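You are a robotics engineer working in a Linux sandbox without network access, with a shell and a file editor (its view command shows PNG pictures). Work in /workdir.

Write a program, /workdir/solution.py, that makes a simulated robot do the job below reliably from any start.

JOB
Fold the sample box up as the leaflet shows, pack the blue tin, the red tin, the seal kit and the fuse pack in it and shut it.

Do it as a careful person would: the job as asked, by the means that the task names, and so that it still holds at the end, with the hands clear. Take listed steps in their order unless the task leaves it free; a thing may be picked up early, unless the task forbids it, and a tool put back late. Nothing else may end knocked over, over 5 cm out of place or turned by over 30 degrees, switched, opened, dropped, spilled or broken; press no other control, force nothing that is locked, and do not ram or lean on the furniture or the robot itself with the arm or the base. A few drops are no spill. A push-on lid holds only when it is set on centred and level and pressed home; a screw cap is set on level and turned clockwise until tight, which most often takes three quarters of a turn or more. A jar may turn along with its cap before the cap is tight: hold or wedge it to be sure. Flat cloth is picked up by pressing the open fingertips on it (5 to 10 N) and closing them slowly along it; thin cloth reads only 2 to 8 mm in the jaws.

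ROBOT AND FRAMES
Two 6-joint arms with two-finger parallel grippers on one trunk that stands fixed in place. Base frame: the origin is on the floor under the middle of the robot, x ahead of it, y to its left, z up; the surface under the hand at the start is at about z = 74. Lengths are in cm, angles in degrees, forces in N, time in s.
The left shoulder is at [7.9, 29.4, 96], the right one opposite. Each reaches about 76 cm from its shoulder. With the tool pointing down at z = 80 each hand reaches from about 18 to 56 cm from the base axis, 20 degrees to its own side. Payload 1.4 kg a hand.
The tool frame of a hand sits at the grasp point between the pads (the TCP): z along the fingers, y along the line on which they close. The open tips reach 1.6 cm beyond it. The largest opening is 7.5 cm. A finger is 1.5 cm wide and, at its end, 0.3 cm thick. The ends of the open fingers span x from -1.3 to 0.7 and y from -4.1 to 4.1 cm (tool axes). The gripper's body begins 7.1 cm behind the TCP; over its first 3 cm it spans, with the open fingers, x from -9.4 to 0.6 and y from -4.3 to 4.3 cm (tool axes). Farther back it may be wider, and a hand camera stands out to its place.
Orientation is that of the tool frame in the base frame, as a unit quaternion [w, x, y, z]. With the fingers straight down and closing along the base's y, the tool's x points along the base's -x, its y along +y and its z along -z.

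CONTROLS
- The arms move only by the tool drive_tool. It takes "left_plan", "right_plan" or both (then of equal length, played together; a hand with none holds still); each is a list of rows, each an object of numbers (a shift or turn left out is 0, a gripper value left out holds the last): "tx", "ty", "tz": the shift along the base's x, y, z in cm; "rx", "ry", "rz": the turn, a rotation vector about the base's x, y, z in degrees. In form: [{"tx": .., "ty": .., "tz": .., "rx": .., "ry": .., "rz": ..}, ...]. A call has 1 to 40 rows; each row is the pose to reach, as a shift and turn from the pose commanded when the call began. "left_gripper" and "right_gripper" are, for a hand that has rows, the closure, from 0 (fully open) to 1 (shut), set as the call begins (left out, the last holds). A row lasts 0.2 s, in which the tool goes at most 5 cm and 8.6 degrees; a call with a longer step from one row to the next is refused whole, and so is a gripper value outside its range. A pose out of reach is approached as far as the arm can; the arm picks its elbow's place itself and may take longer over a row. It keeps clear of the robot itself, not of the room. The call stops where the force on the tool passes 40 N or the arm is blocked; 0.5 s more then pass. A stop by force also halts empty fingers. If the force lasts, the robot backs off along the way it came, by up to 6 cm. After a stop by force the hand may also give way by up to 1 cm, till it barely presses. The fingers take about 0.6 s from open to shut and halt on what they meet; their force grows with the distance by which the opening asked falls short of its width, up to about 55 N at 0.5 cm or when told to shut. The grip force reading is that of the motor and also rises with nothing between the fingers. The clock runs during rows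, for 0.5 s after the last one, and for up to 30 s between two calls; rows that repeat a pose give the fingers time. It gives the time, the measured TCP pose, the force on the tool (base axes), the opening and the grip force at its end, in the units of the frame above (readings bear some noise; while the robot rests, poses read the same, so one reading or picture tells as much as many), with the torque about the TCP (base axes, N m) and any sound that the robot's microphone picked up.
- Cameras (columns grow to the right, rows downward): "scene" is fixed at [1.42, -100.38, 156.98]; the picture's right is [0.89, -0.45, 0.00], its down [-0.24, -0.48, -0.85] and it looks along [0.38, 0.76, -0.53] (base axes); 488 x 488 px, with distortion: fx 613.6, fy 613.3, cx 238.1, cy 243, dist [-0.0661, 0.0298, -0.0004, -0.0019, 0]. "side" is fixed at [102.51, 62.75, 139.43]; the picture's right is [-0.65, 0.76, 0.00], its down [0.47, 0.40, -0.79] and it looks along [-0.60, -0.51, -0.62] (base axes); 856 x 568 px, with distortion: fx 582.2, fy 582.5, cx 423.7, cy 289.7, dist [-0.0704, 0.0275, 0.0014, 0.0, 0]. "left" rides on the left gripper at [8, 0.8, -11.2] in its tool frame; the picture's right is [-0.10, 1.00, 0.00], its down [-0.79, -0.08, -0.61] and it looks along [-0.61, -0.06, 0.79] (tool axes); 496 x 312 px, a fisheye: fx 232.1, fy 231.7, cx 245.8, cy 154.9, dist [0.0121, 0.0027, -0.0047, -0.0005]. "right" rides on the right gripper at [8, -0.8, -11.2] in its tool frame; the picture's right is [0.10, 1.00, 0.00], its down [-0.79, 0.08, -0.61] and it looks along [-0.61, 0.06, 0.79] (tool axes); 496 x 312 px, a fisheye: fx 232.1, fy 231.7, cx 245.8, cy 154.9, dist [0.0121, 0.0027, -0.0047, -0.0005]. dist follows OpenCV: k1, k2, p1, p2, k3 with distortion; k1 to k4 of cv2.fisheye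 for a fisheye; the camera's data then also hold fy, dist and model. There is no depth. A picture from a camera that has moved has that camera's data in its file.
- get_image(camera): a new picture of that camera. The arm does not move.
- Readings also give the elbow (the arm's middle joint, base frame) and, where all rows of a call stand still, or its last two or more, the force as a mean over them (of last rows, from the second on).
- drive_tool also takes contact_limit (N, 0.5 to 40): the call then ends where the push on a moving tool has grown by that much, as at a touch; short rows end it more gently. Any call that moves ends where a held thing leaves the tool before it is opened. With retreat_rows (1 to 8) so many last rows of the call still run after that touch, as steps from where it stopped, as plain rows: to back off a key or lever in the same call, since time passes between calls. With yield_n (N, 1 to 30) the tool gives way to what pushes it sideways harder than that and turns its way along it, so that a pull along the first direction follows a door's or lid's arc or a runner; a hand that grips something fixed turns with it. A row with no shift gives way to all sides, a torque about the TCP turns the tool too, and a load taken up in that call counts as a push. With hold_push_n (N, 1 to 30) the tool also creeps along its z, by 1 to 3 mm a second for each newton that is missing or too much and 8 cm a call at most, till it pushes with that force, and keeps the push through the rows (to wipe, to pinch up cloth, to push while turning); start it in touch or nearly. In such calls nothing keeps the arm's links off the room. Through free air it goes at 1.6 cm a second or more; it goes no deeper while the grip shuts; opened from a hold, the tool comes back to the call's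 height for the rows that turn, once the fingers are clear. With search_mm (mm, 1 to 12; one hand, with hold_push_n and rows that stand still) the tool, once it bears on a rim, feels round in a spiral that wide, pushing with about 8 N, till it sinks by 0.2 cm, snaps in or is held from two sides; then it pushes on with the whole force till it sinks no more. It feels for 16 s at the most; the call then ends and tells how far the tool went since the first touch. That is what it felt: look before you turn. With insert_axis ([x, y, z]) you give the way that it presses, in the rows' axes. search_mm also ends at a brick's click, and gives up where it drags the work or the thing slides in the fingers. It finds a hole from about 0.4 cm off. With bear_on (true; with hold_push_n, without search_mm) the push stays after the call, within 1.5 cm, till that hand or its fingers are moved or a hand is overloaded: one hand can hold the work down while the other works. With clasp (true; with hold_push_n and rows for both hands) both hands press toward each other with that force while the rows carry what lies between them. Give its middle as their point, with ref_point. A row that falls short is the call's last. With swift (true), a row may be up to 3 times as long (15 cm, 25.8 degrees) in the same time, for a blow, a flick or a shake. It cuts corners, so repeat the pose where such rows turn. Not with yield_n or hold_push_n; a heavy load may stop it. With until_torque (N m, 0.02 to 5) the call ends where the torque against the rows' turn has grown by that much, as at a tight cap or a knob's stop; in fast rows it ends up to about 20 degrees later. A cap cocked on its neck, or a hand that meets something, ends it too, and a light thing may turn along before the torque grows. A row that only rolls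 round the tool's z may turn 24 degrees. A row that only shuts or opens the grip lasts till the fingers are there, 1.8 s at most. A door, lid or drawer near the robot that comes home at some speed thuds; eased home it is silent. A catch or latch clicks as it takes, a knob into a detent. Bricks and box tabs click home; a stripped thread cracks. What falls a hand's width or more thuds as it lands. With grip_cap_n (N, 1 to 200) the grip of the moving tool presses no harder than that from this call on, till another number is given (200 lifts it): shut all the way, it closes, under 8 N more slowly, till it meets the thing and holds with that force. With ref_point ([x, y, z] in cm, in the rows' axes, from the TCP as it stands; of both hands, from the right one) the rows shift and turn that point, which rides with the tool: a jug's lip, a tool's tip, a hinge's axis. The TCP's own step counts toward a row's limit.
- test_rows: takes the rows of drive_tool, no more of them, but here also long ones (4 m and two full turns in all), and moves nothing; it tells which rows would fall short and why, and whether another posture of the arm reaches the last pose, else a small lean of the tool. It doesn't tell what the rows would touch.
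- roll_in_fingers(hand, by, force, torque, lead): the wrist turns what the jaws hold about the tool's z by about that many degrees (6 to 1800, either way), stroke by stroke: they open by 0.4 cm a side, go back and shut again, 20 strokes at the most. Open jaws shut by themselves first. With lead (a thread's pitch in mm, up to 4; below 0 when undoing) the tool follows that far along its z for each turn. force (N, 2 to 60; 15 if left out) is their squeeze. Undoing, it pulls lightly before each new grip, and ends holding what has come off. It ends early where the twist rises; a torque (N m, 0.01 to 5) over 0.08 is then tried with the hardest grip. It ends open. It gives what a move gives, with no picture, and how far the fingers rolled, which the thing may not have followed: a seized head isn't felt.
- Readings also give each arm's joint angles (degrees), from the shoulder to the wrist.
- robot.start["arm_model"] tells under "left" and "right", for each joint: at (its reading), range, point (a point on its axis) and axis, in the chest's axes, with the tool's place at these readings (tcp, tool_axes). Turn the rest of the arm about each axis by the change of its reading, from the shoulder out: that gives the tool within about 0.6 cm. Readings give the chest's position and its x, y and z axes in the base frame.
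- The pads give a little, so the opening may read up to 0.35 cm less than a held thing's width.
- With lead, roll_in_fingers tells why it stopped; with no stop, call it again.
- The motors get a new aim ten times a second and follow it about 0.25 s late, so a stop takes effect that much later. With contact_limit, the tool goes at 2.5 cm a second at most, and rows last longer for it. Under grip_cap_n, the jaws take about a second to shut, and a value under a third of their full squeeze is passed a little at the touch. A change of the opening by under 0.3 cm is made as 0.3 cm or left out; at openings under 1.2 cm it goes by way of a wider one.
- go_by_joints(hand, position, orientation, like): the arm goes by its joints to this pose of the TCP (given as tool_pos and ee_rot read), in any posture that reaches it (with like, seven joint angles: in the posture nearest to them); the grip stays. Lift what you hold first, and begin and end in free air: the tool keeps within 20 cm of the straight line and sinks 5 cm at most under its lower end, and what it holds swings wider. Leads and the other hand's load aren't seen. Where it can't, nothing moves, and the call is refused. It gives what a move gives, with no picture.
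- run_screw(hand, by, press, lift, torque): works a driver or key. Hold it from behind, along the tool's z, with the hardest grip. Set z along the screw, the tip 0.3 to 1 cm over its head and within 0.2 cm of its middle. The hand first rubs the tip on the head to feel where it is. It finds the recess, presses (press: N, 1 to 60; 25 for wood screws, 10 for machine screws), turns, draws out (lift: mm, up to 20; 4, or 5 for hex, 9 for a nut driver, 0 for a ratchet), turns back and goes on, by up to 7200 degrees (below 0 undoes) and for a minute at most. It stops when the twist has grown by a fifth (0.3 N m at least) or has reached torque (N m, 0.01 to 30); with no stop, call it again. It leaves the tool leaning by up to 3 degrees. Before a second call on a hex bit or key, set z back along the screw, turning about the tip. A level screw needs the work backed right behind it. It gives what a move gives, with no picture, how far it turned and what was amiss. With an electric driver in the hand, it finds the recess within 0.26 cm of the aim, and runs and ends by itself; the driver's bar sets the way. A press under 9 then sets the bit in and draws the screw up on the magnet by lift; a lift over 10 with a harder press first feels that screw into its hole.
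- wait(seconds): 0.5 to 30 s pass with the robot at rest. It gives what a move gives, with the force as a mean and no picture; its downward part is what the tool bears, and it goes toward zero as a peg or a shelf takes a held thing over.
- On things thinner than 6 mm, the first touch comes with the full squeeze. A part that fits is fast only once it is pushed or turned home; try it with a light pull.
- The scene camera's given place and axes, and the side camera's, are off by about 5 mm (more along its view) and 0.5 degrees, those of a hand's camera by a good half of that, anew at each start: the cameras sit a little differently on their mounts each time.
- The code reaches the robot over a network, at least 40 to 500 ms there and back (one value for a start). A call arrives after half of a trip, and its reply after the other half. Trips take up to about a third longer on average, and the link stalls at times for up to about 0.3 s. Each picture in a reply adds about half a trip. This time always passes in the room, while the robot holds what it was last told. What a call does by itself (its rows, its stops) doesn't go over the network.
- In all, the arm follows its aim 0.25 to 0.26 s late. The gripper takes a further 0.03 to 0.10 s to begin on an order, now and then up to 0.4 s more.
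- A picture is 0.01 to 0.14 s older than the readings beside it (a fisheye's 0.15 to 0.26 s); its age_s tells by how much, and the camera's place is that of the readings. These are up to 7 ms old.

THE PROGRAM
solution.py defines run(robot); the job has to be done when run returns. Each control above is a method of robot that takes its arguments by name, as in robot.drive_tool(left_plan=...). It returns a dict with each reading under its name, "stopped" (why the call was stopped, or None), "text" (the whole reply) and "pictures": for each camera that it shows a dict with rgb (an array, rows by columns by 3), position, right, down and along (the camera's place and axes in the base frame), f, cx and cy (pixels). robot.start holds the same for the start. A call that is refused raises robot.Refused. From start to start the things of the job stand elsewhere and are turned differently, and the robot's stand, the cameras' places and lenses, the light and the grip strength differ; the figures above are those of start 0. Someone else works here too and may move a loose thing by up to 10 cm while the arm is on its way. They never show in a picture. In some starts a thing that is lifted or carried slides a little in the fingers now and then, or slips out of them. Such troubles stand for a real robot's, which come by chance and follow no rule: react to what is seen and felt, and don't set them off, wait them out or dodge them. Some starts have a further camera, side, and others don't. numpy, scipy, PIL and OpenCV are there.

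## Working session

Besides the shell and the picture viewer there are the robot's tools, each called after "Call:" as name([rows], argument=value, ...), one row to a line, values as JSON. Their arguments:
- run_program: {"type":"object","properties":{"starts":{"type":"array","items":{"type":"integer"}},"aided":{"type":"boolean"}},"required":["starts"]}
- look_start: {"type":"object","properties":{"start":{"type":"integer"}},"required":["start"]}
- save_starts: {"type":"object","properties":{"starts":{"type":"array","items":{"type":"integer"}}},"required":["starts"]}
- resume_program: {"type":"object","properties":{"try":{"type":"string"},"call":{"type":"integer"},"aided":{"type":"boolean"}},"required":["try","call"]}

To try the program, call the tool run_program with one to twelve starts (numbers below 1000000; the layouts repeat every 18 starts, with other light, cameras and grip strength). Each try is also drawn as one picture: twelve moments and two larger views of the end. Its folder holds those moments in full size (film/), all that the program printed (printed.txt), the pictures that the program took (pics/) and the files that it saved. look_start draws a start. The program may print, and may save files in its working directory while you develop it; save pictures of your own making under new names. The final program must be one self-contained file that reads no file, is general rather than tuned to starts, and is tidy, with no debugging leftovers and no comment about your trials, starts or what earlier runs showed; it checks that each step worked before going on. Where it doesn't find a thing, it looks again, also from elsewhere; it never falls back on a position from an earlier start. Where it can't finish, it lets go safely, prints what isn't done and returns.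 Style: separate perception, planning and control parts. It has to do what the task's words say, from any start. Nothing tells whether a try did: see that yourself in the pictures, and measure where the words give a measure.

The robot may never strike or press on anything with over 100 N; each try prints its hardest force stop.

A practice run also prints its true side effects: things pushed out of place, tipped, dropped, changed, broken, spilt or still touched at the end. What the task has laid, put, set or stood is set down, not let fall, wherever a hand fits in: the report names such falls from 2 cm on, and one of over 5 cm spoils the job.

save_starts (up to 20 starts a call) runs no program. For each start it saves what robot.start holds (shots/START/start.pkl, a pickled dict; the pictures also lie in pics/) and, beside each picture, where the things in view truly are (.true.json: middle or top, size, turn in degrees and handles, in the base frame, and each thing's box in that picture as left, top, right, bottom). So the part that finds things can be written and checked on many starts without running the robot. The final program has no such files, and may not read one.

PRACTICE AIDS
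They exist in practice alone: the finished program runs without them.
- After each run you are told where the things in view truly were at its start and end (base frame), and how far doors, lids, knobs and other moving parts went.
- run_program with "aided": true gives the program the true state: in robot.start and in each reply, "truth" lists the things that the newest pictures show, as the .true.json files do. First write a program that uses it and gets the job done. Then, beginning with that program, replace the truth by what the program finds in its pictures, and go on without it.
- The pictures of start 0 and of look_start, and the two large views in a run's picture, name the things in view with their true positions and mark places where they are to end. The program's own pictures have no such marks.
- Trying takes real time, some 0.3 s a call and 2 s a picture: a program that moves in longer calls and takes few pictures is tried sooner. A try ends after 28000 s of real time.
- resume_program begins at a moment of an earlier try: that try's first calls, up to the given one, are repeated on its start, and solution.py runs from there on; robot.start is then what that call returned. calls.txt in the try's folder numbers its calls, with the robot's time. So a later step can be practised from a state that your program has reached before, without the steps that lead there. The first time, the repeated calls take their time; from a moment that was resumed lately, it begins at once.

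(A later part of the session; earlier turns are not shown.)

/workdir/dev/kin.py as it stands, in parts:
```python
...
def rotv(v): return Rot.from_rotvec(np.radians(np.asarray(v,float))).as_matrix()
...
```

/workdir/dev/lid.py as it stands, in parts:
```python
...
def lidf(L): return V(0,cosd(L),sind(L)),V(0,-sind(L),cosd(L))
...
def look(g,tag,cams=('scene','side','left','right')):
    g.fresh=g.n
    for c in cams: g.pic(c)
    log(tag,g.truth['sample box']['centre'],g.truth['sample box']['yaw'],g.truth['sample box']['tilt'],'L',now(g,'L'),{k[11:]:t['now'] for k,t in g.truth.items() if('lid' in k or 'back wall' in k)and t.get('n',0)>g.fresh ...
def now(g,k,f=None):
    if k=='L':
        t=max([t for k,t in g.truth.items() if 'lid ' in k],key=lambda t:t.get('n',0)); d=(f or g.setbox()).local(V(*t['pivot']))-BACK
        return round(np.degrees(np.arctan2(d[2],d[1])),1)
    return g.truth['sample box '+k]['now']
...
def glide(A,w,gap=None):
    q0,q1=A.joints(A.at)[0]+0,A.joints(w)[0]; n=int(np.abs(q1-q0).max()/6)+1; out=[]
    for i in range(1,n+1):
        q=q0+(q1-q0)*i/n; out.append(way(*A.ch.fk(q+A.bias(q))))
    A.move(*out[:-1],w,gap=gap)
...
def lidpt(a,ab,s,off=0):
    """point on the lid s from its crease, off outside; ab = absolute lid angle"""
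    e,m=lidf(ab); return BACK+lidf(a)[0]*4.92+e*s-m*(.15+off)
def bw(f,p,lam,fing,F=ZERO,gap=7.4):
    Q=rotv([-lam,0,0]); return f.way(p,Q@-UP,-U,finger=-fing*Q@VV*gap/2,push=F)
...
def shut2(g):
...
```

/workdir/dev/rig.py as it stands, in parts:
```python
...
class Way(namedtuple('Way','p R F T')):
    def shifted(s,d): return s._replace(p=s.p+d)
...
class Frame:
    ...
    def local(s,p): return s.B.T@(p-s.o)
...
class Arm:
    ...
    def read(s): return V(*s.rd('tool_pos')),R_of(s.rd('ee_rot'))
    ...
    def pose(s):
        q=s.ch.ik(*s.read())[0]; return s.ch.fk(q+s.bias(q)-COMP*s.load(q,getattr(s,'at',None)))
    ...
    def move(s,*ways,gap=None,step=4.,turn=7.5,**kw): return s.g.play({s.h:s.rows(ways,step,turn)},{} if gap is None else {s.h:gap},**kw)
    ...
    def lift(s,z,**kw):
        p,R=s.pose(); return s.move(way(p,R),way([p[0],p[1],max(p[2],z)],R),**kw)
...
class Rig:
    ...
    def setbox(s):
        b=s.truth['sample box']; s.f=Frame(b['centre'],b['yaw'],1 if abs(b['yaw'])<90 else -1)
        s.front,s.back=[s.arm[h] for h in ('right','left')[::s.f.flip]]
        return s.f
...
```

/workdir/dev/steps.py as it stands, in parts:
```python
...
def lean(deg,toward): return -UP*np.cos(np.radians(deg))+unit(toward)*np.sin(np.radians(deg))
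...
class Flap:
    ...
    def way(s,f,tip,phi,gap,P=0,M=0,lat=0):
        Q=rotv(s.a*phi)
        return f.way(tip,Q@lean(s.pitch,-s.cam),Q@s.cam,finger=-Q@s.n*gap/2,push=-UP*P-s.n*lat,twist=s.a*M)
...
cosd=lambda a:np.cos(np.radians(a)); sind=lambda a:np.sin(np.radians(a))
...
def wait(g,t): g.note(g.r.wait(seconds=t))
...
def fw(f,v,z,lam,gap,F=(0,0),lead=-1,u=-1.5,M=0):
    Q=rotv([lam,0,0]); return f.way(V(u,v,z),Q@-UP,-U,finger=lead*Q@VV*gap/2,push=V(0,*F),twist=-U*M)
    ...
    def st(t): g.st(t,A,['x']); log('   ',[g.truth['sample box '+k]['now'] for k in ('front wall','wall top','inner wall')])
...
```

```bash
cd /workdir/dev; cat lid.py; cat s.sh l.sh v.py
```

```text
from steps import *
def lidf(L): return V(0,cosd(L),sind(L)),V(0,-sind(L),cosd(L))
BACK=V(0,9.15,.15)
def take(g):
    A=g.front; f=g.setbox(); w=lambda z:fw(f,-8.85,z,0,0)
    A.move(w(7),gap=3); A.move(w(2),step=2); A.grip(0,3,grip_cap_n=50); g.st('take',A,['x'])
def carry(g,xy,yaw):
    A=g.front; f=g.setbox(); to=Frame(xy,yaw,f.flip); w=fw(f,-8.85,2.2,0,0); A.move(w,fw(to,-8.85,2.2,0,0),step=1.5,turn=3); g.st('carried',A,['x'])
def tipped(f,w,deg):
    c=f.W(V(0,-9.3,0)); Q=f.B@rotv([deg,0,0])@f.B.T
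    return Way(c+Q@(w.p-c),Q@w.R,w.F,Q@w.T)
def look(g,tag,cams=('scene','side','left','right')):
    g.fresh=g.n
    for c in cams: g.pic(c)
    log(tag,g.truth['sample box']['centre'],g.truth['sample box']['yaw'],g.truth['sample box']['tilt'],'L',now(g,'L'),{k[11:]:t['now'] for k,t in g.truth.items() if('lid' in k or 'back wall' in k)and t.get('n',0)>g.fresh})
def now(g,k,f=None):
    if k=='L':
        t=max([t for k,t in g.truth.items() if 'lid ' in k],key=lambda t:t.get('n',0)); d=(f or g.setbox()).local(V(*t['pivot']))-BACK
        return round(np.degrees(np.arctan2(d[2],d[1])),1)
    return g.truth['sample box '+k]['now']
def raise_lid(g):
    A,H=g.back,g.front; only=['back','lid','flap','wing','front']
    A.lift(86); A.park(); take(g); carry(g,(38,-7),5); f=g.setbox(); base=fw(f,-8.85,2,0,0)
    H.move(tipped(f,base,14),turn=3)
    def w(v,z,F=(0,0)):
        Q=rotv([-45,0,0]); return f.way(V(0,v,z),Q@-UP,-U,finger=Q@VV*3.7,push=V(0,*F))
    arc=lambda L,r:w(9.15+r*cosd(L),.15+r*sind(L),(-sind(L),cosd(L)))
    A.move(w(41,8),gap=7.4); A.move(w(38,2),w(33,3),step=2)
    H.move(fw(f,-8.85,2,0,0,(0,-12)),turn=3)
    A.move(arc(25,24),arc(45,23.5),arc(70,23),arc(88,23),arc(101,23),step=2); g.st('up',A,only)
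    wait(g,4); A.move(arc(80,23),arc(60,23),arc(35,24),arc(35,29),arc(60,30),step=3); carry(g,(38,-5),16); look(g,'rest')
def wing(g,s,peak,tau):
    A,H=g.back,g.front; f=g.setbox(); name=('right' if s>0 else 'left')+' lid wing'; w0=now(g,name); L=now(g,'L')
    H.move(tipped(f,fw(f,-8.85,2,0,0,(0,-4)),tau),turn=4); g.st('tip',H,['x']); L+=tau*.15
    def way_(w,h=0,L=L,M=0):
        e,m=lidf(L); n=s*U*cosd(w)+m*sind(w)
        return tipped(f,f.way(V(s*9.2,9.15,.15)+e*(18.1+h)+n*2.4,-e,-n,twist=np.cross(s*U,m)*M),tau)
    glide(A,way_(w0,3.5,L-(12 if s<0 else -12)),gap=6); A.move(way_(w0,3.5)); A.move(way_(w0),step=2); A.grip(0,4,grip_cap_n=50); g.st('pinch',A,['x'])
    A.move(*[way_(w,0,L,.2) for w in np.linspace(w0,peak,7)[1:]],way_(peak,0,L,.2)); g.st('peak',A,['x']); wait(g,3); g.st('peak',A,['wing','flap','lid'])
    r=.645*(peak-13); A.move(way_((peak+r)/2,0,L,.1),way_(r)); A.grip(2.5); A.move(way_(r,3.5)); A.move(way_(r,3.5).shifted(f.B@(s*U*4)))
def glide(A,w,gap=None):
    q0,q1=A.joints(A.at)[0]+0,A.joints(w)[0]; n=int(np.abs(q1-q0).max()/6)+1; out=[]
    for i in range(1,n+1):
        q=q0+(q1-q0)*i/n; out.append(way(*A.ch.fk(q+A.bias(q))))
    A.move(*out[:-1],w,gap=gap)
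def wing1(g):
    wing(g,1,144,10); f=g.f; g.front.move(fw(f,-8.85,2,0,0)); glide(g.back,f.way(V(0,36,20),lean(40,-VV),-U)); glide(g.back,f.way(V(-12,38,18),lean(30,-VV),V(0,1,0))); look(g,'rest')
def wing2(g):
    wing(g,-1,144,28); f=g.f; glide(g.back,f.way(V(-10,38,22),lean(30,-VV),V(0,1,0))); g.front.move(fw(f,-8.85,2,0,0),turn=4); look(g,'rest')
def flap(g,peak=100):
    A,H=g.back,g.front; carry(g,(38,-5),3); f=g.setbox(); H.move(fw(f,-8.85,2,0,0,(0,-12))); look(g,'start',('scene','left')); L0=now(g,'L')
    def w(L,a,h=0,M=0):
        e,m=lidf(L); n=e*cosd(a)+m*sind(a); return f.way(V(1,9.15,.15)+e*22.2+n*(1.4+h),-n,-U,twist=U*M)
    glide(A,w(L0,0,5),gap=6); A.move(w(L0,0),step=2); A.grip(0,4,grip_cap_n=50); g.st('pinch',A,['x'])
    A.move(*[w(L0+(20-L0)*k,peak*k,0,.2) for k in (.2,.4,.6,.8,1,1)]); g.st('peak',A,['flap','lid','wing']); wait(g,3)
    r=.645*(peak-13); A.move(w(L0,r)); A.grip(2.5); A.move(w(L0,r,5)); look(g,'rest')
def lidpt(a,ab,s,off=0):
    """point on the lid s from its crease, off outside; ab = absolute lid angle"""
    e,m=lidf(ab); return BACK+lidf(a)[0]*4.92+e*s-m*(.15+off)
def bw(f,p,lam,fing,F=ZERO,gap=7.4):
    Q=rotv([-lam,0,0]); return f.way(p,Q@-UP,-U,finger=-fing*Q@VV*gap/2,push=F)
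def shut1(g):
    A,H=g.back,g.front; f=g.setbox(); only=['back','lid','flap','wing']; L=now(g,'L')
    H.move(fw(f,-8.85,2,0,0)); H.grip(2.5); H.lift(83); blk=lambda v,z:f.way(V(0,v,z),lean(45,VV),-U)
    H.move(blk(-13,7),gap=0); H.move(blk(-9.6,2.5))
    low=lambda a,ab,s=15.3,off=0,F=1.2:bw(f,lidpt(a,ab,s,off),45,-1,lidf(ab)[1]*F)
    glide(A,low(L,L,25,-3,0),gap=7.4); A.move(low(L,L,21,3,0),low(L,L,15.3,2.5,0),step=2)
    A.move(low(45,48),low(60,68),low(78,90),step=2); g.st('up',A,only)
    for ab in (110,130,145,158): A.move(low(84,ab),step=1.5); g.st(ab,A,only)
    wait(g,3); A.move(low(80,140),low(70,115),low(55,90),low(42,70,15.3,2),step=2); look(g,'rest')
def shut2(g):
    A,H=g.back,g.front; f=g.setbox(); only=['back','lid','flap','wing']; b=now(g,'lid'); a=37; log('a,b',a,b)
    up=lambda a,ab,off=0,F=3.5,lam=40:bw(f,lidpt(a,ab,6,off),lam,1,lidf(ab)[1]*F)
    def seat(ab,lam,F=3.5,B=0):
        s=(7.4*cosd(lam)-.2)/-cosd(ab); return bw(f,lidpt(90,ab,s),lam,1,lidf(ab)[1]*F-VV*B)
    A.move(A.at.shifted(f.B@V(0,10,3))); glide(A,up(a,a+b,6,0,55)); A.move(up(a,a+b,2,0,55)); A.move(up(a,a+b,0,0,55),up(60,110,lam=48),up(75,135),seat(156,40),step=1.5); g.st('held',A,only)
    q=lambda v,z,F=0,D=0:f.way(V(0,v,z),lean(14,VV),-U,push=VV*F-UP*D)
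    both=lambda wa,wh:g.play({A.h:A.rows([wa],.5,5),H.h:H.rows([wh],.7,5)})
    H.move(q(-13.5,6.8)); g.st('front',H,only)
    both(seat(156,40,B=.5),q(-9.4,6.7,2)); g.st('half',H,only)
    d=0
    for k in range(3):
        both(seat(156,40,B=2),q(-7.9+d,6.6,4.5)); g.st('in',H,only)
        vb=f.local(A.tip(3.7*np.sign(A.pose()[1][:,1]@f.B@VV)))[1]-9.5; e=-7.9+vb-f.local(H.tip())[1]; log('vb',vb,'short',e); d+=e
        if e<.2: break
    for ab,F,z in ((163,6,6.2),(169,8,6.0)):
        both(seat(ab,40,F,B=2),q(-7.9+d,z,4.5)); g.st(ab,H,only)
    both(seat(171,38,F=7),q(-10,7.5)); g.st('let',H,only)
    A.move(seat(180,30,F=7),step=.7); g.st('down',A,only)
    H.move(f.way(V(0,-6.5,8),lean(30,VV),-U),f.way(V(0,-6.5,5.2),lean(30,VV),-U,push=-UP*8),step=1.5); g.st('press',H,only); wait(g,3)
    A.move(up(85,180,4,0).shifted(V(0,2,0))); g.st('back off',H,only); H.move(f.way(V(0,-7.5,9),lean(30,VV),-U),step=1); g.st('free',H,only); wait(g,10); A.lift(90); H.lift(90); look(g,'end')
cat > /workdir/solution.py <<F
import sys; sys.path.insert(0,'/workdir/dev')
from lid import *
def run(robot):
    stages(robot,[(f.__name__,f) for f in ($1,)],$2)
F
d=$(ls -dt /workdir/runs/* | head -1); echo $d; cat $d/log.txt | cut -c1-${1:-260}; ls $d/pics | grep png | grep -v ^000 | sed 's/.png//' | tr '\n' ' '
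import cv2,numpy as np,sys,glob,os
sys.path.insert(0,'/workdir/dev')
from cam import *
d=max(glob.glob('/workdir/runs/*'),key=os.path.getmtime) if not sys.argv[1].startswith('runs') else sys.argv.pop(1)
x,y,z,span=map(float,sys.argv[1:5]); names=sys.argv[5:] or [os.path.basename(p)[:-4] for p in sorted(glob.glob(d+'/pics/*.png')) if '000_' not in p][-6:]
S=420; r=[]
for n in names:
    c=loadpic(f'{d}/pics/{n}.png')
    if c['model']=='fisheye': im=cv2.resize(c['rgb'],(S,S*312//496),interpolation=cv2.INTER_AREA); im=np.vstack([im,np.zeros((S-im.shape[0],S,3),np.uint8)])
    else:
        P=np.array([x,y,z]); m=project(c,P); h=span/2*c['f']/np.linalg.norm(P-c['position'])
        im=cv2.warpAffine(c['rgb'],np.array([[2*h/S,0,m[0]-h],[0,2*h/S,m[1]-h]]),(S,S),flags=cv2.INTER_CUBIC|cv2.WARP_INVERSE_MAP)
    im=np.ascontiguousarray(im); cv2.putText(im,n,(4,14),0,.5,(255,60,60),1); r.append(im)
k=3 if len(r)>4 or len(r)==3 else min(2,len(r))
while len(r)%k: r.append(r[0]*0)
cv2.imwrite('/tmp/w/a.png',np.vstack([np.hstack(r[i:i+k]) for i in range(0,len(r),k)])[...,::-1])
```

```bash
cd /workdir; ls runs/065_start6 runs/065_start6/film view pics | head -70; sh dev/l.sh 250; ls /tmp/w | head -50
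```

```text
pics:

runs/065_start6:
calls.txt
film
film.png
joints.txt
log.txt
pics
printed.txt
shut1.pkl
shut2.pkl
solution.py

runs/065_start6/film:
00_632s.png
01_632s.png
02_675s.png
03_675s.png
04_675s.png
05_675s.png
06_678s.png
07_678s.png
08_678s.png
09_678s.png
10_680s.png
11_680s.png

view:
a.png
avg.npy
b.png
f1.png
f20.png
/workdir/runs/065_start6
== shut2
a,b 37 32.5
held tip [-0.18  7.33  4.81] err 0.9 1 F [ 3. -3. -3.] gap 7.37 0 [38.3, -4.9, 74.1] 2.0  {back: 90, -wing: 87, lid: 68, flap: 54, +wing: 87}
front tip [ -0.27 -13.46   6.45] err 0.4 1 F [3. 1. 1.] gap 0.00 44 [38.3, -5.0, 74.1] 2.0  {back: 90, -wing: 87, lid: 68, flap: 54, +wing: 87}
half tip [-0.09 -9.29  6.57] err 0.4 0 F [2. 3. 2.] gap 0.00 45 [38.3, -5.4, 74.1] 2.0  {back: 90, -wing: 87, lid: 65, flap: 77, +wing: 87}
in tip [-0.21 -6.76  6.7 ] err 0.4 1 F [3. 5. 0.] gap 0.00 44 [38.4, -5.7, 74.1] 2.0  {back: 90, -wing: 87, lid: 61, flap: 111, +wing: 87}
vb 0.0048139852511681624 short -0.33076572930195525
163 tip [-0.16 -6.65  6.62] err 0.9 1 F [ 0.  2. -1.] gap 0.00 44 [38.4, -5.7, 74.1] 2.0  {back: 90, -wing: 87, lid: 61, flap: 112, +wing: 87}
169 tip [-0.16 -6.75  6.4 ] err 0.8 1 F [-1.  4. -1.] gap 0.00 44 [38.4, -5.7, 74.1] 2.0  {back: 90, -wing: 87, lid: 62, flap: 112, +wing: 87}
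let tip [-0.09 -9.7   6.93] err 0.7 1 F [-0.  2.  3.] gap 0.00 45 [38.4, -5.7, 74.1] 2.0  {back: 90, -wing: 87, lid: 65, flap: 71, +wing: 87}
down tip [-0.15  7.49  5.13] err 1.8 3 F [  5.  -8. -13.] gap 7.39 1 [38.4, -5.7, 74.1] 2.0  {back: 90, -wing: 87, lid: 67, flap: 57, +wing: 87}
press tip [-0.06 -7.43  3.97] err 2.0 5 F [ 0.  1. -5.] gap 0.00 44 [38.4, -5.7, 74.1] 2.0  {back: 90, lid: 71, flap: 102, +wing: 87}
back off tip [-0.06 -7.45  3.96] err 1.9 5 F [-1.  2. -6.] gap 0.00 45 [38.4, -5.6, 74.1] 2.0  {back: 86, lid: 76, flap: 96, +wing: 87}
free tip [-0.06 -7.13  8.64] err 0.4 1 F [ 6. -1.  1.] gap 0.00 44 [38.2, -5.3, 74.1] 2.0  {back: 80, -wing: 86, lid: 59, flap: 64, +wing: 86}
end [38.2, -7.4, 74.1] 1.0 0 L 89.9 {'back wall': 59.0, 'lid': 48.2, 'left lid wing': 81.9, 'right lid wing': 81.9, 'lid flap': 64.1}
ckpt shut2 324 t 677.7
363_right 383_scene 384_side 385_left 386_right a.png
a.py
joints.txt
log.txt
r1.py
```

View /workdir/start0/pics/000_side.png

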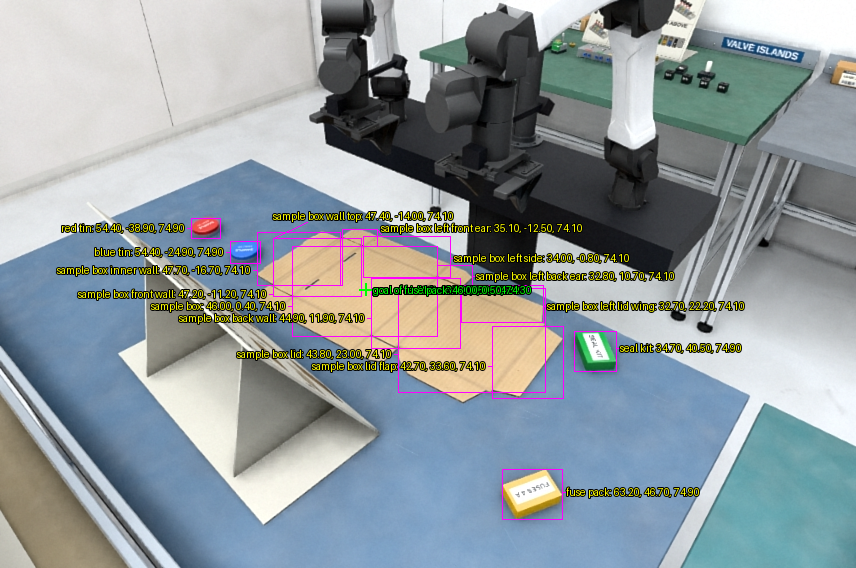

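View /workdir/runs/065_start6/film.png

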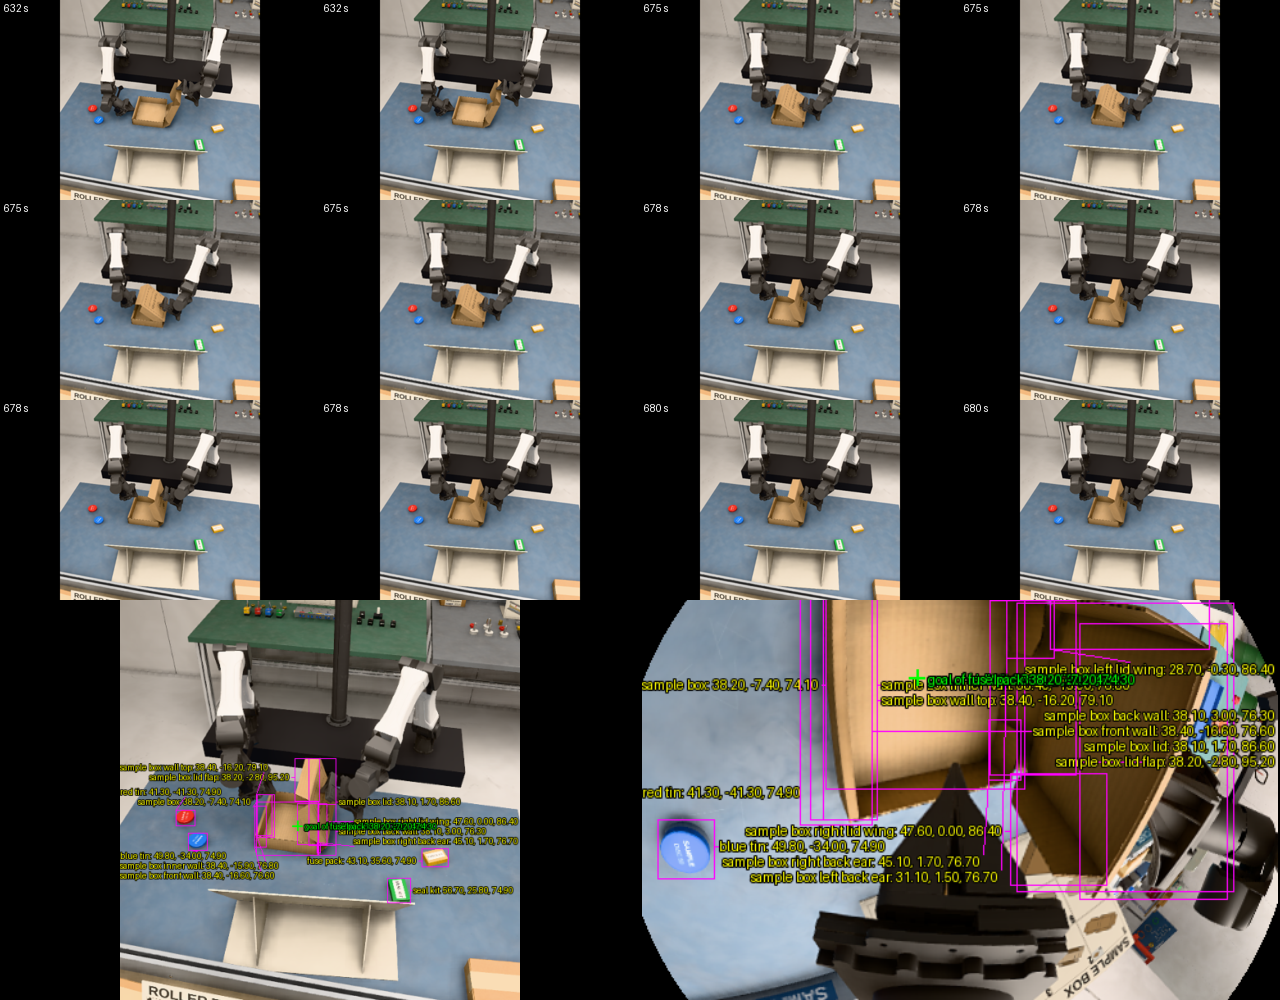

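```bash
cd /workdir/dev; python3 - <<'E'
s=open('lid.py').read()
i=s.index('def shut2(g):')
s=s[:i]+'''def shut2(g):
    A,H=g.back,g.front; f=g.setbox(); only=['back','lid','flap','wing']; b=now(g,'lid'); a=37; log('a,b',a,b)
    up=lambda a,ab,off=0,F=3.5,lam=40:bw(f,lidpt(a,ab,6,off),lam,1,lidf(ab)[1]*F)
    def seat(ab,F,s=6,lam=40): return bw(f,lidpt(90,ab,s),lam,1,lidf(ab)[1]*F)
    A.move(A.at.shifted(f.B@V(0,10,3))); glide(A,up(a,a+b,6,0,55)); A.move(up(a,a+b,2,0,55)); A.move(up(a,a+b,0,0,55),up(60,110,lam=48),up(75,135),seat(158,6),step=1.5); g.st('held',A,only)
    q=lambda v,z,F=0,D=0:f.way(V(0,v,z),lean(10,VV),-U,push=VV*F-UP*D)
    H.move(q(-11.5,3),q(-9.6,3,3),q(-9.6,3,3),step=1); g.st('feel',H,only); d=f.local(H.tip())[1]+9.65; log('d',d)
    H.move(q(-13.5+d,3),q(-13.5+d,6.3)); g.st('front',H,only)
    H.move(q(-9.4+d,6.3,3),q(-8.2+d,6.3,5),step=.7); g.st('in',H,only)
    for ab,F in ((164,11),(170,16),(175,21)):
        A.move(seat(ab,F),step=.5); g.st(ab,A,only); g.st(ab,H,['x'])
    H.move(q(-10+d,7.5)); g.st('let',H,only)
    A.move(seat(180,20),step=.7); g.st('down',A,only)
    H.move(f.way(V(0,-6.5+d,9),lean(30,VV),-U),f.way(V(0,-6.5+d,5.2),lean(30,VV),-U,push=-UP*10),step=1.5); g.st('press',H,only); wait(g,10)
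    A.move(up(85,180,4,0).shifted(V(0,2,0))); g.st('back off',H,only); H.move(f.way(V(0,-7.5,9),lean(30,VV),-U),step=1); g.st('free',H,only); wait(g,10); g.st('10s',H,only); A.lift(90); H.lift(90); wait(g,20); look(g,'end')
'''
open('lid.py','w').write(s)
E
sh s.sh shut2 "('062_start6','shut1')"
```

```text
(no output)
```

Call:
resume_program(try="062_start6", call=302, aided=true)

```text
start 6: the program ran to its end; ended at 713 s after 24 calls; force stops 0; side effects: none; picture: runs/066_start6/film.png
truly, at the start (base frame, cm): sample box middle [39.1, -6.4, 74.1], turned 10.0 degrees; blue tin middle [49.8, -34.0, 74.9], turned -15.0 degrees; sample box inside top [39.0, -6.2, 74.3], turned 10.0 degrees; red tin middle [41.3, -41.3, 74.9], turned -170.0 degrees; seal kit middle [56.4, 25.5, 74.9], turned 14.0 degrees; fuse pack middle [43.1, 35.6, 74.9], turned 116.0 degrees; sample box inner wall middle [41.9, -23.3, 74.1], turned to 0.0 degrees (shut 90.0, open 0.0); sample box back wall middle [37.1, 5.1, 74.1], turned to -0.0 degrees (shut 90.0, open 0.0); sample box lid middle [35.3, 16.0, 74.1], turned to 0.0 degrees (shut 90.0, open 0.0); sample box wall top middle [41.4, -20.6, 74.1], turned to -0.0 degrees (shut 90.0, open 0.0); sample box left lid wing middle [24.3, 14.5, 74.1], turned to 0.0 degrees (shut 90.0, open 0.0); sample box front wall middle [41.0, -17.9, 74.1], turned to -0.0 degrees (shut 90.0, open 0.0); sample box left back ear middle [25.2, 3.0, 74.1], turned to 0.0 degrees (shut 90.0, open 0.0); sample box left front ear middle [29.1, -20.0, 74.1], turned to -0.0 degrees (shut 90.0, open 0.0); sample box right lid wing middle [46.2, 18.2, 74.1], turned to 0.0 degrees (shut 90.0, open 0.0); sample box lid flap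 middle [33.5, 26.5, 74.1], turned to 0.0 degrees (shut 90.0, open 0.0)
truly, at the end (base frame, cm): sample box middle [38.4, -3.9, 74.2], turned 2.0 degrees; blue tin middle [49.8, -34.0, 74.9], turned -15.0 degrees; sample box inside top [38.4, -3.8, 74.3], turned 2.0 degrees; red tin middle [41.3, -41.3, 74.9], turned -170.0 degrees; seal kit middle [56.7, 25.8, 74.9], turned 15.0 degrees; fuse pack middle [43.1, 35.6, 74.9], turned 116.0 degrees; sample box lid flap middle [38.7, -11.9, 87.1], turned to -4.2 degrees (shut 90.0, open 0.0); sample box lid middle [38.3, -2.2, 82.6], turned to 71.0 degrees (shut 90.0, open 0.0); sample box wall top middle [38.7, -12.8, 79.1], turned to 82.4 degrees (shut 90.0, open 0.0); sample box inner wall middle [38.7, -12.4, 76.7], turned to 96.6 degrees (shut 90.0, open 0.0); sample box front wall middle [38.7, -13.1, 76.6], turned to 89.5 degrees (shut 90.0, open 0.0); sample box back wall middle [38.0, 5.4, 76.6], turned to 84.7 degrees (shut 90.0, open 0.0); sample box right lid wing middle [47.6, -3.0, 81.0], turned to 87.2 degrees (shut 90.0, open 0.0); sample box left back ear middle [31.1, 4.7, 76.6], turned to 89.2 degrees (shut 90.0, open 0.0); sample box left lid wing middle [29.1, -3.7, 81.0], turned to 87.2 degrees (shut 90.0, open 0.0); sample box right side middle [48.1, -3.6, 76.6], turned to 89.1 degrees (shut 90.0, open 0.0)
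truly, parts that move: sample box inner wall turns from 90 (shut) to 0 (open) degrees: 0 at the start, 0 to 100.2 on the way, 96.6 at the end; sample box back wall turns from 90 (shut) to 0 (open) degrees: -0 at the start, -0 to 90.5 on the way, 84.7 at the end; sample box lid turns from 90 (shut) to 0 (open) degrees: 0 at the start, 0 to 90.7 on the way, 71 at the end; sample box wall top turns from 90 (shut) to 0 (open) degrees: -0 at the start, -0 to 82.4 on the way, 82.4 at the end; sample box left lid wing turns from 90 (shut) to 0 (open) degrees: 0 at the start, 0 to 87.5 on the way, 87.2 at the end; sample box front wall turns from 90 (shut) to 0 (open) degrees: -0 at the start, -0 to 89.5 on the way, 89.5 at the end; sample box left back ear turns from 90 (shut) to 0 (open) degrees: 0 at the start, 0 to 90 on the way, 89.2 at the end; sample box left front ear turns from 90 (shut) to 0 (open) degrees: -0 at the start, -0 to -0 on the way, -0 at the end
ckpt shut2 326
```

```bash
cd /workdir; sh dev/l.sh 250
```

```text
/workdir/runs/066_start6
== shut2
a,b 37 32.5
held tip [-0.16  7.11  4.32] err 1.0 2 F [ 6. -5. -6.] gap 7.39 0 [38.3, -4.9, 74.1] 2.0  {back: 90, -wing: 87, lid: 75, flap: 54, +wing: 87}
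feel tip [-0.12 -9.52  3.12] err 0.2 1 F [-4.  3.  2.] gap 0.00 44 [38.3, -4.9, 74.1] 2.0  {back: 90, -wing: 87, lid: 74, flap: 81, +wing: 87}
d 0.13268740588013728
front tip [ -0.18 -13.4    6.04] err 0.3 0 F [ 2. -1.  2.] gap 0.00 45 [38.3, -4.8, 74.1] 2.0  {back: 90, lid: 75, flap: 56, +wing: 87}
in tip [ 0.08 -8.74  6.74] err 0.6 2 F [-5.  5. -1.] gap 0.00 44 [38.3, -3.8, 74.1] 2.0  {back: 90, lid: 82, flap: 65, +wing: 87}
164 tip [-0.17  6.23  3.48] err 1.4 3 F [  3.  -4. -10.] gap 7.41 3 [38.3, -3.8, 74.1] 2.0  {back: 90, lid: 86, flap: 43, +wing: 88}
164 tip [-0.07 -7.19  6.91] err 2.0 4 F [ 2.  2. -1.] gap 0.00 44 [38.3, -3.8, 74.1] 2.0  {}
170 tip [-0.14  6.18  3.4 ] err 1.2 3 F [  1.  -5. -16.] gap 7.43 4 [38.3, -3.8, 74.1] 2.0  {back: 90, lid: 87, flap: 33, +wing: 88}
170 tip [-0.06 -7.15  6.92] err 2.0 5 F [ 1.  2. -1.] gap 0.00 44 [38.3, -3.8, 74.1] 2.0  {}
175 tip [-0.1   6.14  3.34] err 1.2 2 F [  2.  -4. -24.] gap 7.48 6 [38.3, -3.8, 74.1] 2.0  {back: 90, lid: 87, flap: 22, +wing: 88}
175 tip [-0.05 -7.13  6.92] err 2.0 5 F [2. 2. 0.] gap 0.00 44 [38.3, -3.8, 74.1] 2.0  {}
let tip [ -0.18 -10.68   7.4 ] err 0.3 0 F [2. 2. 0.] gap 0.00 44 [38.4, -3.8, 74.1] 2.0  {back: 90, lid: 88, flap: 20, +wing: 88}
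down tip [-0.22  6.12  3.23] err 1.3 2 F [  5.  -6. -26.] gap 7.50 7 [38.4, -3.8, 74.1] 2.0  {back: 90, lid: 88, flap: 17, +wing: 88}
press tip [-0.44 -8.14  5.43] err 0.7 2 F [  2.   2. -10.] gap 0.00 44 [38.4, -3.8, 74.1] 2.0  {back: 90, lid: 89, flap: -7, +wing: 88}
back off tip [-0.44 -8.12  5.24] err 0.7 2 F [  2.   2. -11.] gap 0.00 44 [38.4, -3.8, 74.1] 2.0  {back: 89, lid: 91, flap: -33, +wing: 88}
free tip [-0.42 -8.46  8.69] err 0.4 1 F [-7. -1.  2.] gap 0.00 44 [38.4, -3.9, 74.1] 2.0  {back: 86, -wing: 88, lid: 83, flap: -5, +wing: 88}
10s tip [-0.3  -8.51  8.69] err 0.3 0 F [ 1. -0.  0.] gap 0.00 44 [38.4, -3.9, 74.2] 2.0  {back: 86, -wing: 88, lid: 83, flap: -5, +wing: 88}
end [38.4, -3.9, 74.2] 2.0 0 L 131.7 {'back wall': 84.7, 'lid': 71.0, 'left lid wing': 87.2, 'right lid wing': 87.2, 'lid flap': -4.2}
ckpt shut2 326 t 710.5
363_right 386_scene 387_side 388_left 389_right 
```

```bash
cd /workdir/dev; python3 - <<'E'
s=open('lid.py').read()
i=s.index('def shut2(g):')
s=s[:i]+'''def shut2(g):
    A,H=g.back,g.front; f=g.setbox(); only=['back','lid','flap','wing']; b=now(g,'lid'); a=37; log('a,b',a,b)
    up=lambda a,ab,off=0,F=3.5,lam=40:bw(f,lidpt(a,ab,6,off),lam,1,lidf(ab)[1]*F)
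    def seat(ab,F,s=6,lam=40): return bw(f,lidpt(90,ab,s),lam,1,lidf(ab)[1]*F)
    A.move(A.at.shifted(f.B@V(0,10,3))); glide(A,up(a,a+b,6,0,55)); A.move(up(a,a+b,2,0,55)); A.move(up(a,a+b,0,0,55),up(60,110,lam=48),up(75,135),seat(150,3.5),step=1.5); g.st('held',A,only)
    def q(v,z,lam,F=0,D=0):
        w=fw(f,v,z,lam,7.4,(F,0)); d=f.way(V(-1.5,v+7.4*cosd(lam),z+7.4*sind(lam)),rotv([lam,0,0])@-UP,-U,finger=rotv([lam,0,0])@VV*3.7,push=-UP*D)
        return w._replace(F=w.F+d.F,T=w.T+d.T)
    H.move(f.way(V(0,-17,5),lean(45,VV),-U)); H.move(q(-17,12,27),gap=7.4); H.move(q(-12,12,27),q(-12,7,27,0,3),step=1.5); g.st('over',H,only)
    pl=lambda v,z,F=0,P=0:f.way(V(0,v,z),lean(18,-VV),-U,push=-VV*F-UP*P)
    A.move(up(85,160,4,0).shifted(V(0,4,0))); A.move(pl(14,6),gap=0); g.st('away',H,only); A.move(pl(12,1),pl(9.5,.6,2),step=1.5); A.move(pl(9.5,0,2,18)); g.st('plant',A,only)
    H.move(q(-9.5,6.5,25,4,4),step=.7); g.st('half',H,only)
    F=7
    for k in range(3):
        H.move(q(-7.5,6.3,23,F,4),step=.7); f1=g.setbox(); t=f1.local(H.tip(-3.7*np.sign(H.pose()[1][:,1]@f.B@VV))); g.st(f'in {t}',H,only)
        if t[1]>-7.9: break
        F+=(-7.5-t[1])*3
    for lam,D in ((14,8),(6,10),(0,10)):
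        H.move(q(-7.5,6.2,lam,F*(.6 if lam==0 else 1),D),step=.5,turn=3); g.st(lam,H,only)
    H.move(q(-10,6.2,-8,0,10),step=.7,turn=3); g.st('press',H,only); wait(g,10)
    H.move(q(-10,9,-8),step=1); g.st('free',H,only); wait(g,10); g.st('10s',H,only); A.move(pl(9.6,.5),pl(13,3)); A.lift(90); H.lift(90); g.st('clear',H,only); wait(g,20); look(g,'end')
'''
open('lid.py','w').write(s)
E
sh s.sh shut2 "('062_start6','shut1')"
```

```text
(no output)
```

Call:
resume_program(try="062_start6", call=302, aided=true)

```text
start 6: the program ran to its end; ended at 717 s after 28 calls; force stops 0; side effects: sample box lid is still touched; picture: runs/067_start6/film.png
truly, at the start (base frame, cm): sample box middle [39.1, -6.4, 74.1], turned 10.0 degrees; blue tin middle [49.8, -34.0, 74.9], turned -15.0 degrees; sample box inside top [39.0, -6.2, 74.3], turned 10.0 degrees; red tin middle [41.3, -41.3, 74.9], turned -170.0 degrees; seal kit middle [56.4, 25.5, 74.9], turned 14.0 degrees; fuse pack middle [43.1, 35.6, 74.9], turned 116.0 degrees; sample box inner wall middle [41.9, -23.3, 74.1], turned to 0.0 degrees (shut 90.0, open 0.0); sample box back wall middle [37.1, 5.1, 74.1], turned to -0.0 degrees (shut 90.0, open 0.0); sample box lid middle [35.3, 16.0, 74.1], turned to 0.0 degrees (shut 90.0, open 0.0); sample box wall top middle [41.4, -20.6, 74.1], turned to -0.0 degrees (shut 90.0, open 0.0); sample box left lid wing middle [24.3, 14.5, 74.1], turned to 0.0 degrees (shut 90.0, open 0.0); sample box front wall middle [41.0, -17.9, 74.1], turned to -0.0 degrees (shut 90.0, open 0.0); sample box left back ear middle [25.2, 3.0, 74.1], turned to 0.0 degrees (shut 90.0, open 0.0); sample box left front ear middle [29.1, -20.0, 74.1], turned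 to -0.0 degrees (shut 90.0, open 0.0); sample box right lid wing middle [46.2, 18.2, 74.1], turned to 0.0 degrees (shut 90.0, open 0.0); sample box lid flap middle [33.5, 26.5, 74.1], turned to 0.0 degrees (shut 90.0, open 0.0)
truly, at the end (base frame, cm): sample box middle [38.6, -8.2, 74.2], turned 3.0 degrees; blue tin middle [49.8, -34.0, 74.9], turned -15.0 degrees; sample box inside top [38.6, -8.0, 74.3], turned 3.0 degrees; red tin middle [41.3, -41.3, 74.9], turned -170.0 degrees; seal kit middle [56.7, 25.8, 74.9], turned 15.0 degrees; fuse pack middle [43.1, 35.6, 74.9], turned 116.0 degrees; sample box lid flap middle [38.5, -6.7, 94.7], turned to 56.4 degrees (shut 90.0, open 0.0); sample box lid middle [38.3, -1.0, 86.6], turned to 46.1 degrees (shut 90.0, open 0.0); sample box left lid wing middle [28.9, -3.3, 86.1], turned to 81.9 degrees (shut 90.0, open 0.0); sample box right lid wing middle [47.8, -2.4, 86.1], turned to 81.9 degrees (shut 90.0, open 0.0); sample box back wall middle [38.1, 1.8, 76.5], turned to 69.2 degrees (shut 90.0, open 0.0); sample box wall top middle [39.0, -17.0, 79.1], turned to 78.8 degrees (shut 90.0, open 0.0); sample box left back ear middle [31.2, 0.4, 76.7], turned to 87.8 degrees (shut 90.0, open 0.0); sample box left side middle [28.9, -8.6, 76.6], turned to 88.7 degrees (shut 90.0, open 0.0); sample box right back ear middle [45.1, 1.1, 76.7], turned to 87.8 degrees (shut 90.0, open 0.0); sample box right side middle [48.3, -7.7, 76.6], turned to 88.7 degrees (shut 90.0, open 0.0)
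truly, parts that move: sample box inner wall turns from 90 (shut) to 0 (open) degrees: 0 at the start, 0 to 100.2 on the way, 100.2 at the end; sample box back wall turns from 90 (shut) to 0 (open) degrees: -0 at the start, -0 to 90.5 on the way, 69.2 at the end; sample box lid turns from 90 (shut) to 0 (open) degrees: 0 at the start, 0 to 71.8 on the way, 46.1 at the end; sample box wall top turns from 90 (shut) to 0 (open) degrees: -0 at the start, -0 to 78.8 on the way, 78.8 at the end; sample box left lid wing turns from 90 (shut) to 0 (open) degrees: 0 at the start, 0 to 87 on the way, 81.9 at the end; sample box front wall turns from 90 (shut) to 0 (open) degrees: -0 at the start, -0 to 89.5 on the way, 89.5 at the end; sample box left back ear turns from 90 (shut) to 0 (open) degrees: 0 at the start, 0 to 90.1 on the way, 87.8 at the end; sample box left front ear turns from 90 (shut) to 0 (open) degrees: -0 at the start, -0 to -0 on the way, -0 at the end
ckpt shut2 330
```

```bash
cd /workdir; sh dev/l.sh 250
```

```text
/workdir/runs/067_start6
== shut2
a,b 37 32.5
held tip [-0.15  7.57  5.34] err 0.8 1 F [ 3. -3. -3.] gap 7.37 0 [38.3, -4.9, 74.1] 2.0  {back: 90, -wing: 87, lid: 61, flap: 54, +wing: 87}
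over tip [-1.4  -9.23  8.48] err 0.6 2 F [ 2.  0. -5.] gap 7.41 1 [38.3, -5.0, 74.1] 2.0  {back: 90, -wing: 87, lid: 72, flap: 54, +wing: 87}
away tip [-1.44 -9.1   8.44] err 0.5 2 F [-1. -0. -1.] gap 7.43 0 [38.3, -5.0, 74.1] 2.0  {back: 90, -wing: 87, lid: 72, flap: 54, +wing: 87}
plant tip [0.19 9.9  0.23] err 0.3 1 F [  3.  -3. -19.] gap 0.00 44 [38.3, -5.4, 74.1] 2.0  {back: 90, -wing: 87, lid: 71, flap: 54}
half tip [-1.63 -5.58  7.96] err 0.6 1 F [ 3.  3. -2.] gap 7.43 1 [38.3, -4.9, 74.1] 2.0  {back: 87, -wing: 87, lid: 72, flap: 56, +wing: 87}
in [-1.54 -4.89  7.03] tip [-1.57 -1.66  8.83] err 2.3 6 F [ 3.  3. -3.] gap 7.20 2 [38.3, -5.1, 74.1] 2.0  {back: 86, -wing: 86, lid: 60, flap: 70, +wing: 86}
14 tip [-1.65 -0.28  9.14] err 3.7 10 F [ -3.   4. -11.] gap 7.27 6 [38.4, -5.1, 74.1] 2.0  {back: 85, -wing: 85, lid: 54, flap: 87, +wing: 85}
6 tip [-1.68  0.16  9.89] err 4.7 12 F [  9.  12. -17.] gap 7.33 10 [38.4, -5.1, 74.1] 2.0  {back: 85, -wing: 84, lid: 49, flap: 86, +wing: 84}
0 tip [-1.6   0.52 10.43] err 5.6 14 F [  7.   8. -22.] gap 7.37 12 [38.4, -5.1, 74.1] 2.0  {back: 85, -wing: 82, lid: 46, flap: 86, +wing: 82}
press tip [-1.22  0.62 10.49] err 7.6 19 F [  3.   1. -25.] gap 7.52 6 [38.7, -5.4, 74.1] 3.0  {back: 82, -wing: 82, lid: 47, flap: 86, +wing: 82}
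free tip [-1.37  0.35 11.21] err 6.1 16 F [ 1. -2. -9.] gap 7.50 6 [38.7, -5.7, 74.1] 3.0  {back: 88, -wing: 82, lid: 37, flap: 86, +wing: 82}
10s tip [-1.35  0.19 11.28] err 6.0 15 F [ -0.  -3. -10.] gap 7.50 6 [38.7, -5.7, 74.1] 2.0  {back: 90, -wing: 82, lid: 35, flap: 86, +wing: 82}
  TEXT 694.0 ['stopped in row 4 (right hand): the held thing left the tool; the commanded pose is now the measured one']
clear tip [-1.37  2.96 13.97] err 0.0 0 F [-0. -1. -0.] gap 7.16 0 [38.6, -8.2, 74.2] 3.0  {back: 69, -wing: 82, lid: 46, flap: 56, +wing: 82}
end [38.6, -8.2, 74.2] 3.0 0 L 98.5 {'back wall': 69.2, 'lid': 46.1, 'left lid wing': 81.9, 'right lid wing': 81.9, 'lid flap': 56.4}
ckpt shut2 330 t 714.9
363_right 390_scene 391_side 392_left 393_right 
```

```bash
cd /workdir/dev; python3 - <<'E'
s=open('lid.py').read()
i=s.index('def shut2(g):')
s=s[:i]+'''def shut2(g):
    A,H=g.back,g.front; f=g.setbox(); only=['back','lid','flap','wing']; b=now(g,'lid'); a=37; log('a,b',a,b)
    up=lambda a,ab,off=0,F=3.5,lam=40:bw(f,lidpt(a,ab,6,off),lam,1,lidf(ab)[1]*F)
    def seat(ab,F,s=6,lam=40): return bw(f,lidpt(90,ab,s),lam,1,lidf(ab)[1]*F)
    A.move(A.at.shifted(f.B@V(0,10,3))); glide(A,up(a,a+b,6,0,55)); A.move(up(a,a+b,2,0,55)); A.move(up(a,a+b,0,0,55),up(60,110,lam=48),up(75,135),seat(153,3.5),step=1.5); g.st('held',A,only)
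    q=lambda v,z,F=0,D=0,lam=-8:f.way(V(0,v,z),lean(lam,VV),-U,push=VV*F-UP*D)
    H.move(q(-13.5,6.3)); g.st('front',H,only)
    H.move(q(-10.5,6.3,2),step=.7); g.st('touch',H,only)
    H.move(q(-9.4,6.3,4,1),step=.7); g.st('half',H,only)
    H.move(q(-8.3,6.3,5,1,-2),step=.7); g.st('in',H,only); g.st('',A,['x'])
    for ab,F in ((162,8),(168,13),(174,19)):
        A.move(seat(ab,F),step=.5); g.st(ab,A,only); g.st(ab,H,['x'])
    H.move(q(-10,7.5)); g.st('let',H,only)
    A.move(seat(180,20),step=.7); g.st('down',A,only)
    H.move(q(-6.5,9,lam=30),q(-6.5,5.2,0,10,30),step=1.5); g.st('press',H,only); wait(g,10)
    A.move(up(85,180,4,0).shifted(V(0,2,0))); g.st('back off',H,only); H.move(q(-7.5,9,lam=30),step=1); g.st('free',H,only); wait(g,10); g.st('10s',H,only); A.lift(90); H.lift(90); wait(g,20); look(g,'end')
'''
open('lid.py','w').write(s)
E
sh s.sh shut2 "('062_start6','shut1')"
```

```text
(no output)
```

Call:
resume_program(try="062_start6", call=302, aided=true)

```text
start 6: the program ran to its end; ended at 714 s after 25 calls; force stops 0; side effects: none; picture: runs/068_start6/film.png
truly, at the start (base frame, cm): sample box middle [39.1, -6.4, 74.1], turned 10.0 degrees; blue tin middle [49.8, -34.0, 74.9], turned -15.0 degrees; sample box inside top [39.0, -6.2, 74.3], turned 10.0 degrees; red tin middle [41.3, -41.3, 74.9], turned -170.0 degrees; seal kit middle [56.4, 25.5, 74.9], turned 14.0 degrees; fuse pack middle [43.1, 35.6, 74.9], turned 116.0 degrees; sample box inner wall middle [41.9, -23.3, 74.1], turned to 0.0 degrees (shut 90.0, open 0.0); sample box back wall middle [37.1, 5.1, 74.1], turned to -0.0 degrees (shut 90.0, open 0.0); sample box lid middle [35.3, 16.0, 74.1], turned to 0.0 degrees (shut 90.0, open 0.0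); sample box wall top middle [41.4, -20.6, 74.1], turned to -0.0 degrees (shut 90.0, open 0.0); sample box left lid wing middle [24.3, 14.5, 74.1], turned to 0.0 degrees (shut 90.0, open 0.0); sample box front wall middle [41.0, -17.9, 74.1], turned to -0.0 degrees (shut 90.0, open 0.0); sample box left back ear middle [25.2, 3.0, 74.1], turned to 0.0 degrees (shut 90.0, open 0.0); sample box left front ear middle [29.1, -20.0, 74.1], turned to -0.0 degrees (shut 90.0, open 0.0); sample box right lid wing middle [46.2, 18.2, 74.1], turned to 0.0 degrees (shut 90.0, open 0.0); sample box lid flap middle [33.5, 26.5, 74.1], turned to 0.0 degrees (shut 90.0, open 0.0)
truly, at the end (base frame, cm): sample box middle [38.2, -4.2, 74.1], turned 1.0 degrees; blue tin middle [49.8, -34.0, 74.9], turned -15.0 degrees; red tin middle [41.3, -41.3, 74.9], turned -170.0 degrees; seal kit middle [56.7, 25.8, 74.9], turned 15.0 degrees; fuse pack middle [43.1, 35.6, 74.9], turned 116.0 degrees; sample box lid flap middle [38.4, -12.1, 81.1], turned to 88.3 degrees (shut 90.0, open 0.0); sample box wall top middle [38.4, -13.1, 79.1], turned to 85.1 degrees (shut 90.0, open 0.0); sample box lid middle [38.2, -3.2, 81.1], turned to 80.4 degrees (shut 90.0, open 0.0); sample box inner wall middle [38.4, -12.7, 76.7], turned to 94.1 degrees (shut 90.0, open 0.0); sample box front wall middle [38.4, -13.4, 76.6], turned to 89.4 degrees (shut 90.0, open 0.0); sample box back wall middle [38.0, 5.1, 76.6], turned to 86.2 degrees (shut 90.0, open 0.0); sample box left back ear middle [31.1, 4.5, 76.6], turned to 89.3 degrees (shut 90.0, open 0.0); sample box right lid wing middle [47.5, -3.7, 79.3], turned to 87.4 degrees (shut 90.0, open 0.0); sample box left lid wing middle [28.9, -4.1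, 79.3], turned to 87.4 degrees (shut 90.0, open 0.0); sample box right side middle [47.9, -4.0, 76.6], turned to 89.0 degrees (shut 90.0, open 0.0); sample box left side middle [28.5, -4.4, 76.6], turned to 89.0 degrees (shut 90.0, open 0.0)
truly, parts that move: sample box inner wall turns from 90 (shut) to 0 (open) degrees: 0 at the start, 0 to 100.2 on the way, 94.1 at the end; sample box back wall turns from 90 (shut) to 0 (open) degrees: -0 at the start, -0 to 90.5 on the way, 86.2 at the end; sample box lid turns from 90 (shut) to 0 (open) degrees: 0 at the start, 0 to 80.5 on the way, 80.4 at the end; sample box wall top turns from 90 (shut) to 0 (open) degrees: -0 at the start, -0 to 85.1 on the way, 85.1 at the end; sample box left lid wing turns from 90 (shut) to 0 (open) degrees: 0 at the start, 0 to 87.4 on the way, 87.4 at the end; sample box front wall turns from 90 (shut) to 0 (open) degrees: -0 at the start, -0 to 90.5 on the way, 89.4 at the end; sample box left back ear turns from 90 (shut) to 0 (open) degrees: 0 at the start, 0 to 90.1 on the way, 89.3 at the end; sample box left front ear turns from 90 (shut) to 0 (open) degrees: -0 at the start, -0 to -0 on the way, -0 at the end
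ckpt shut2 327
```

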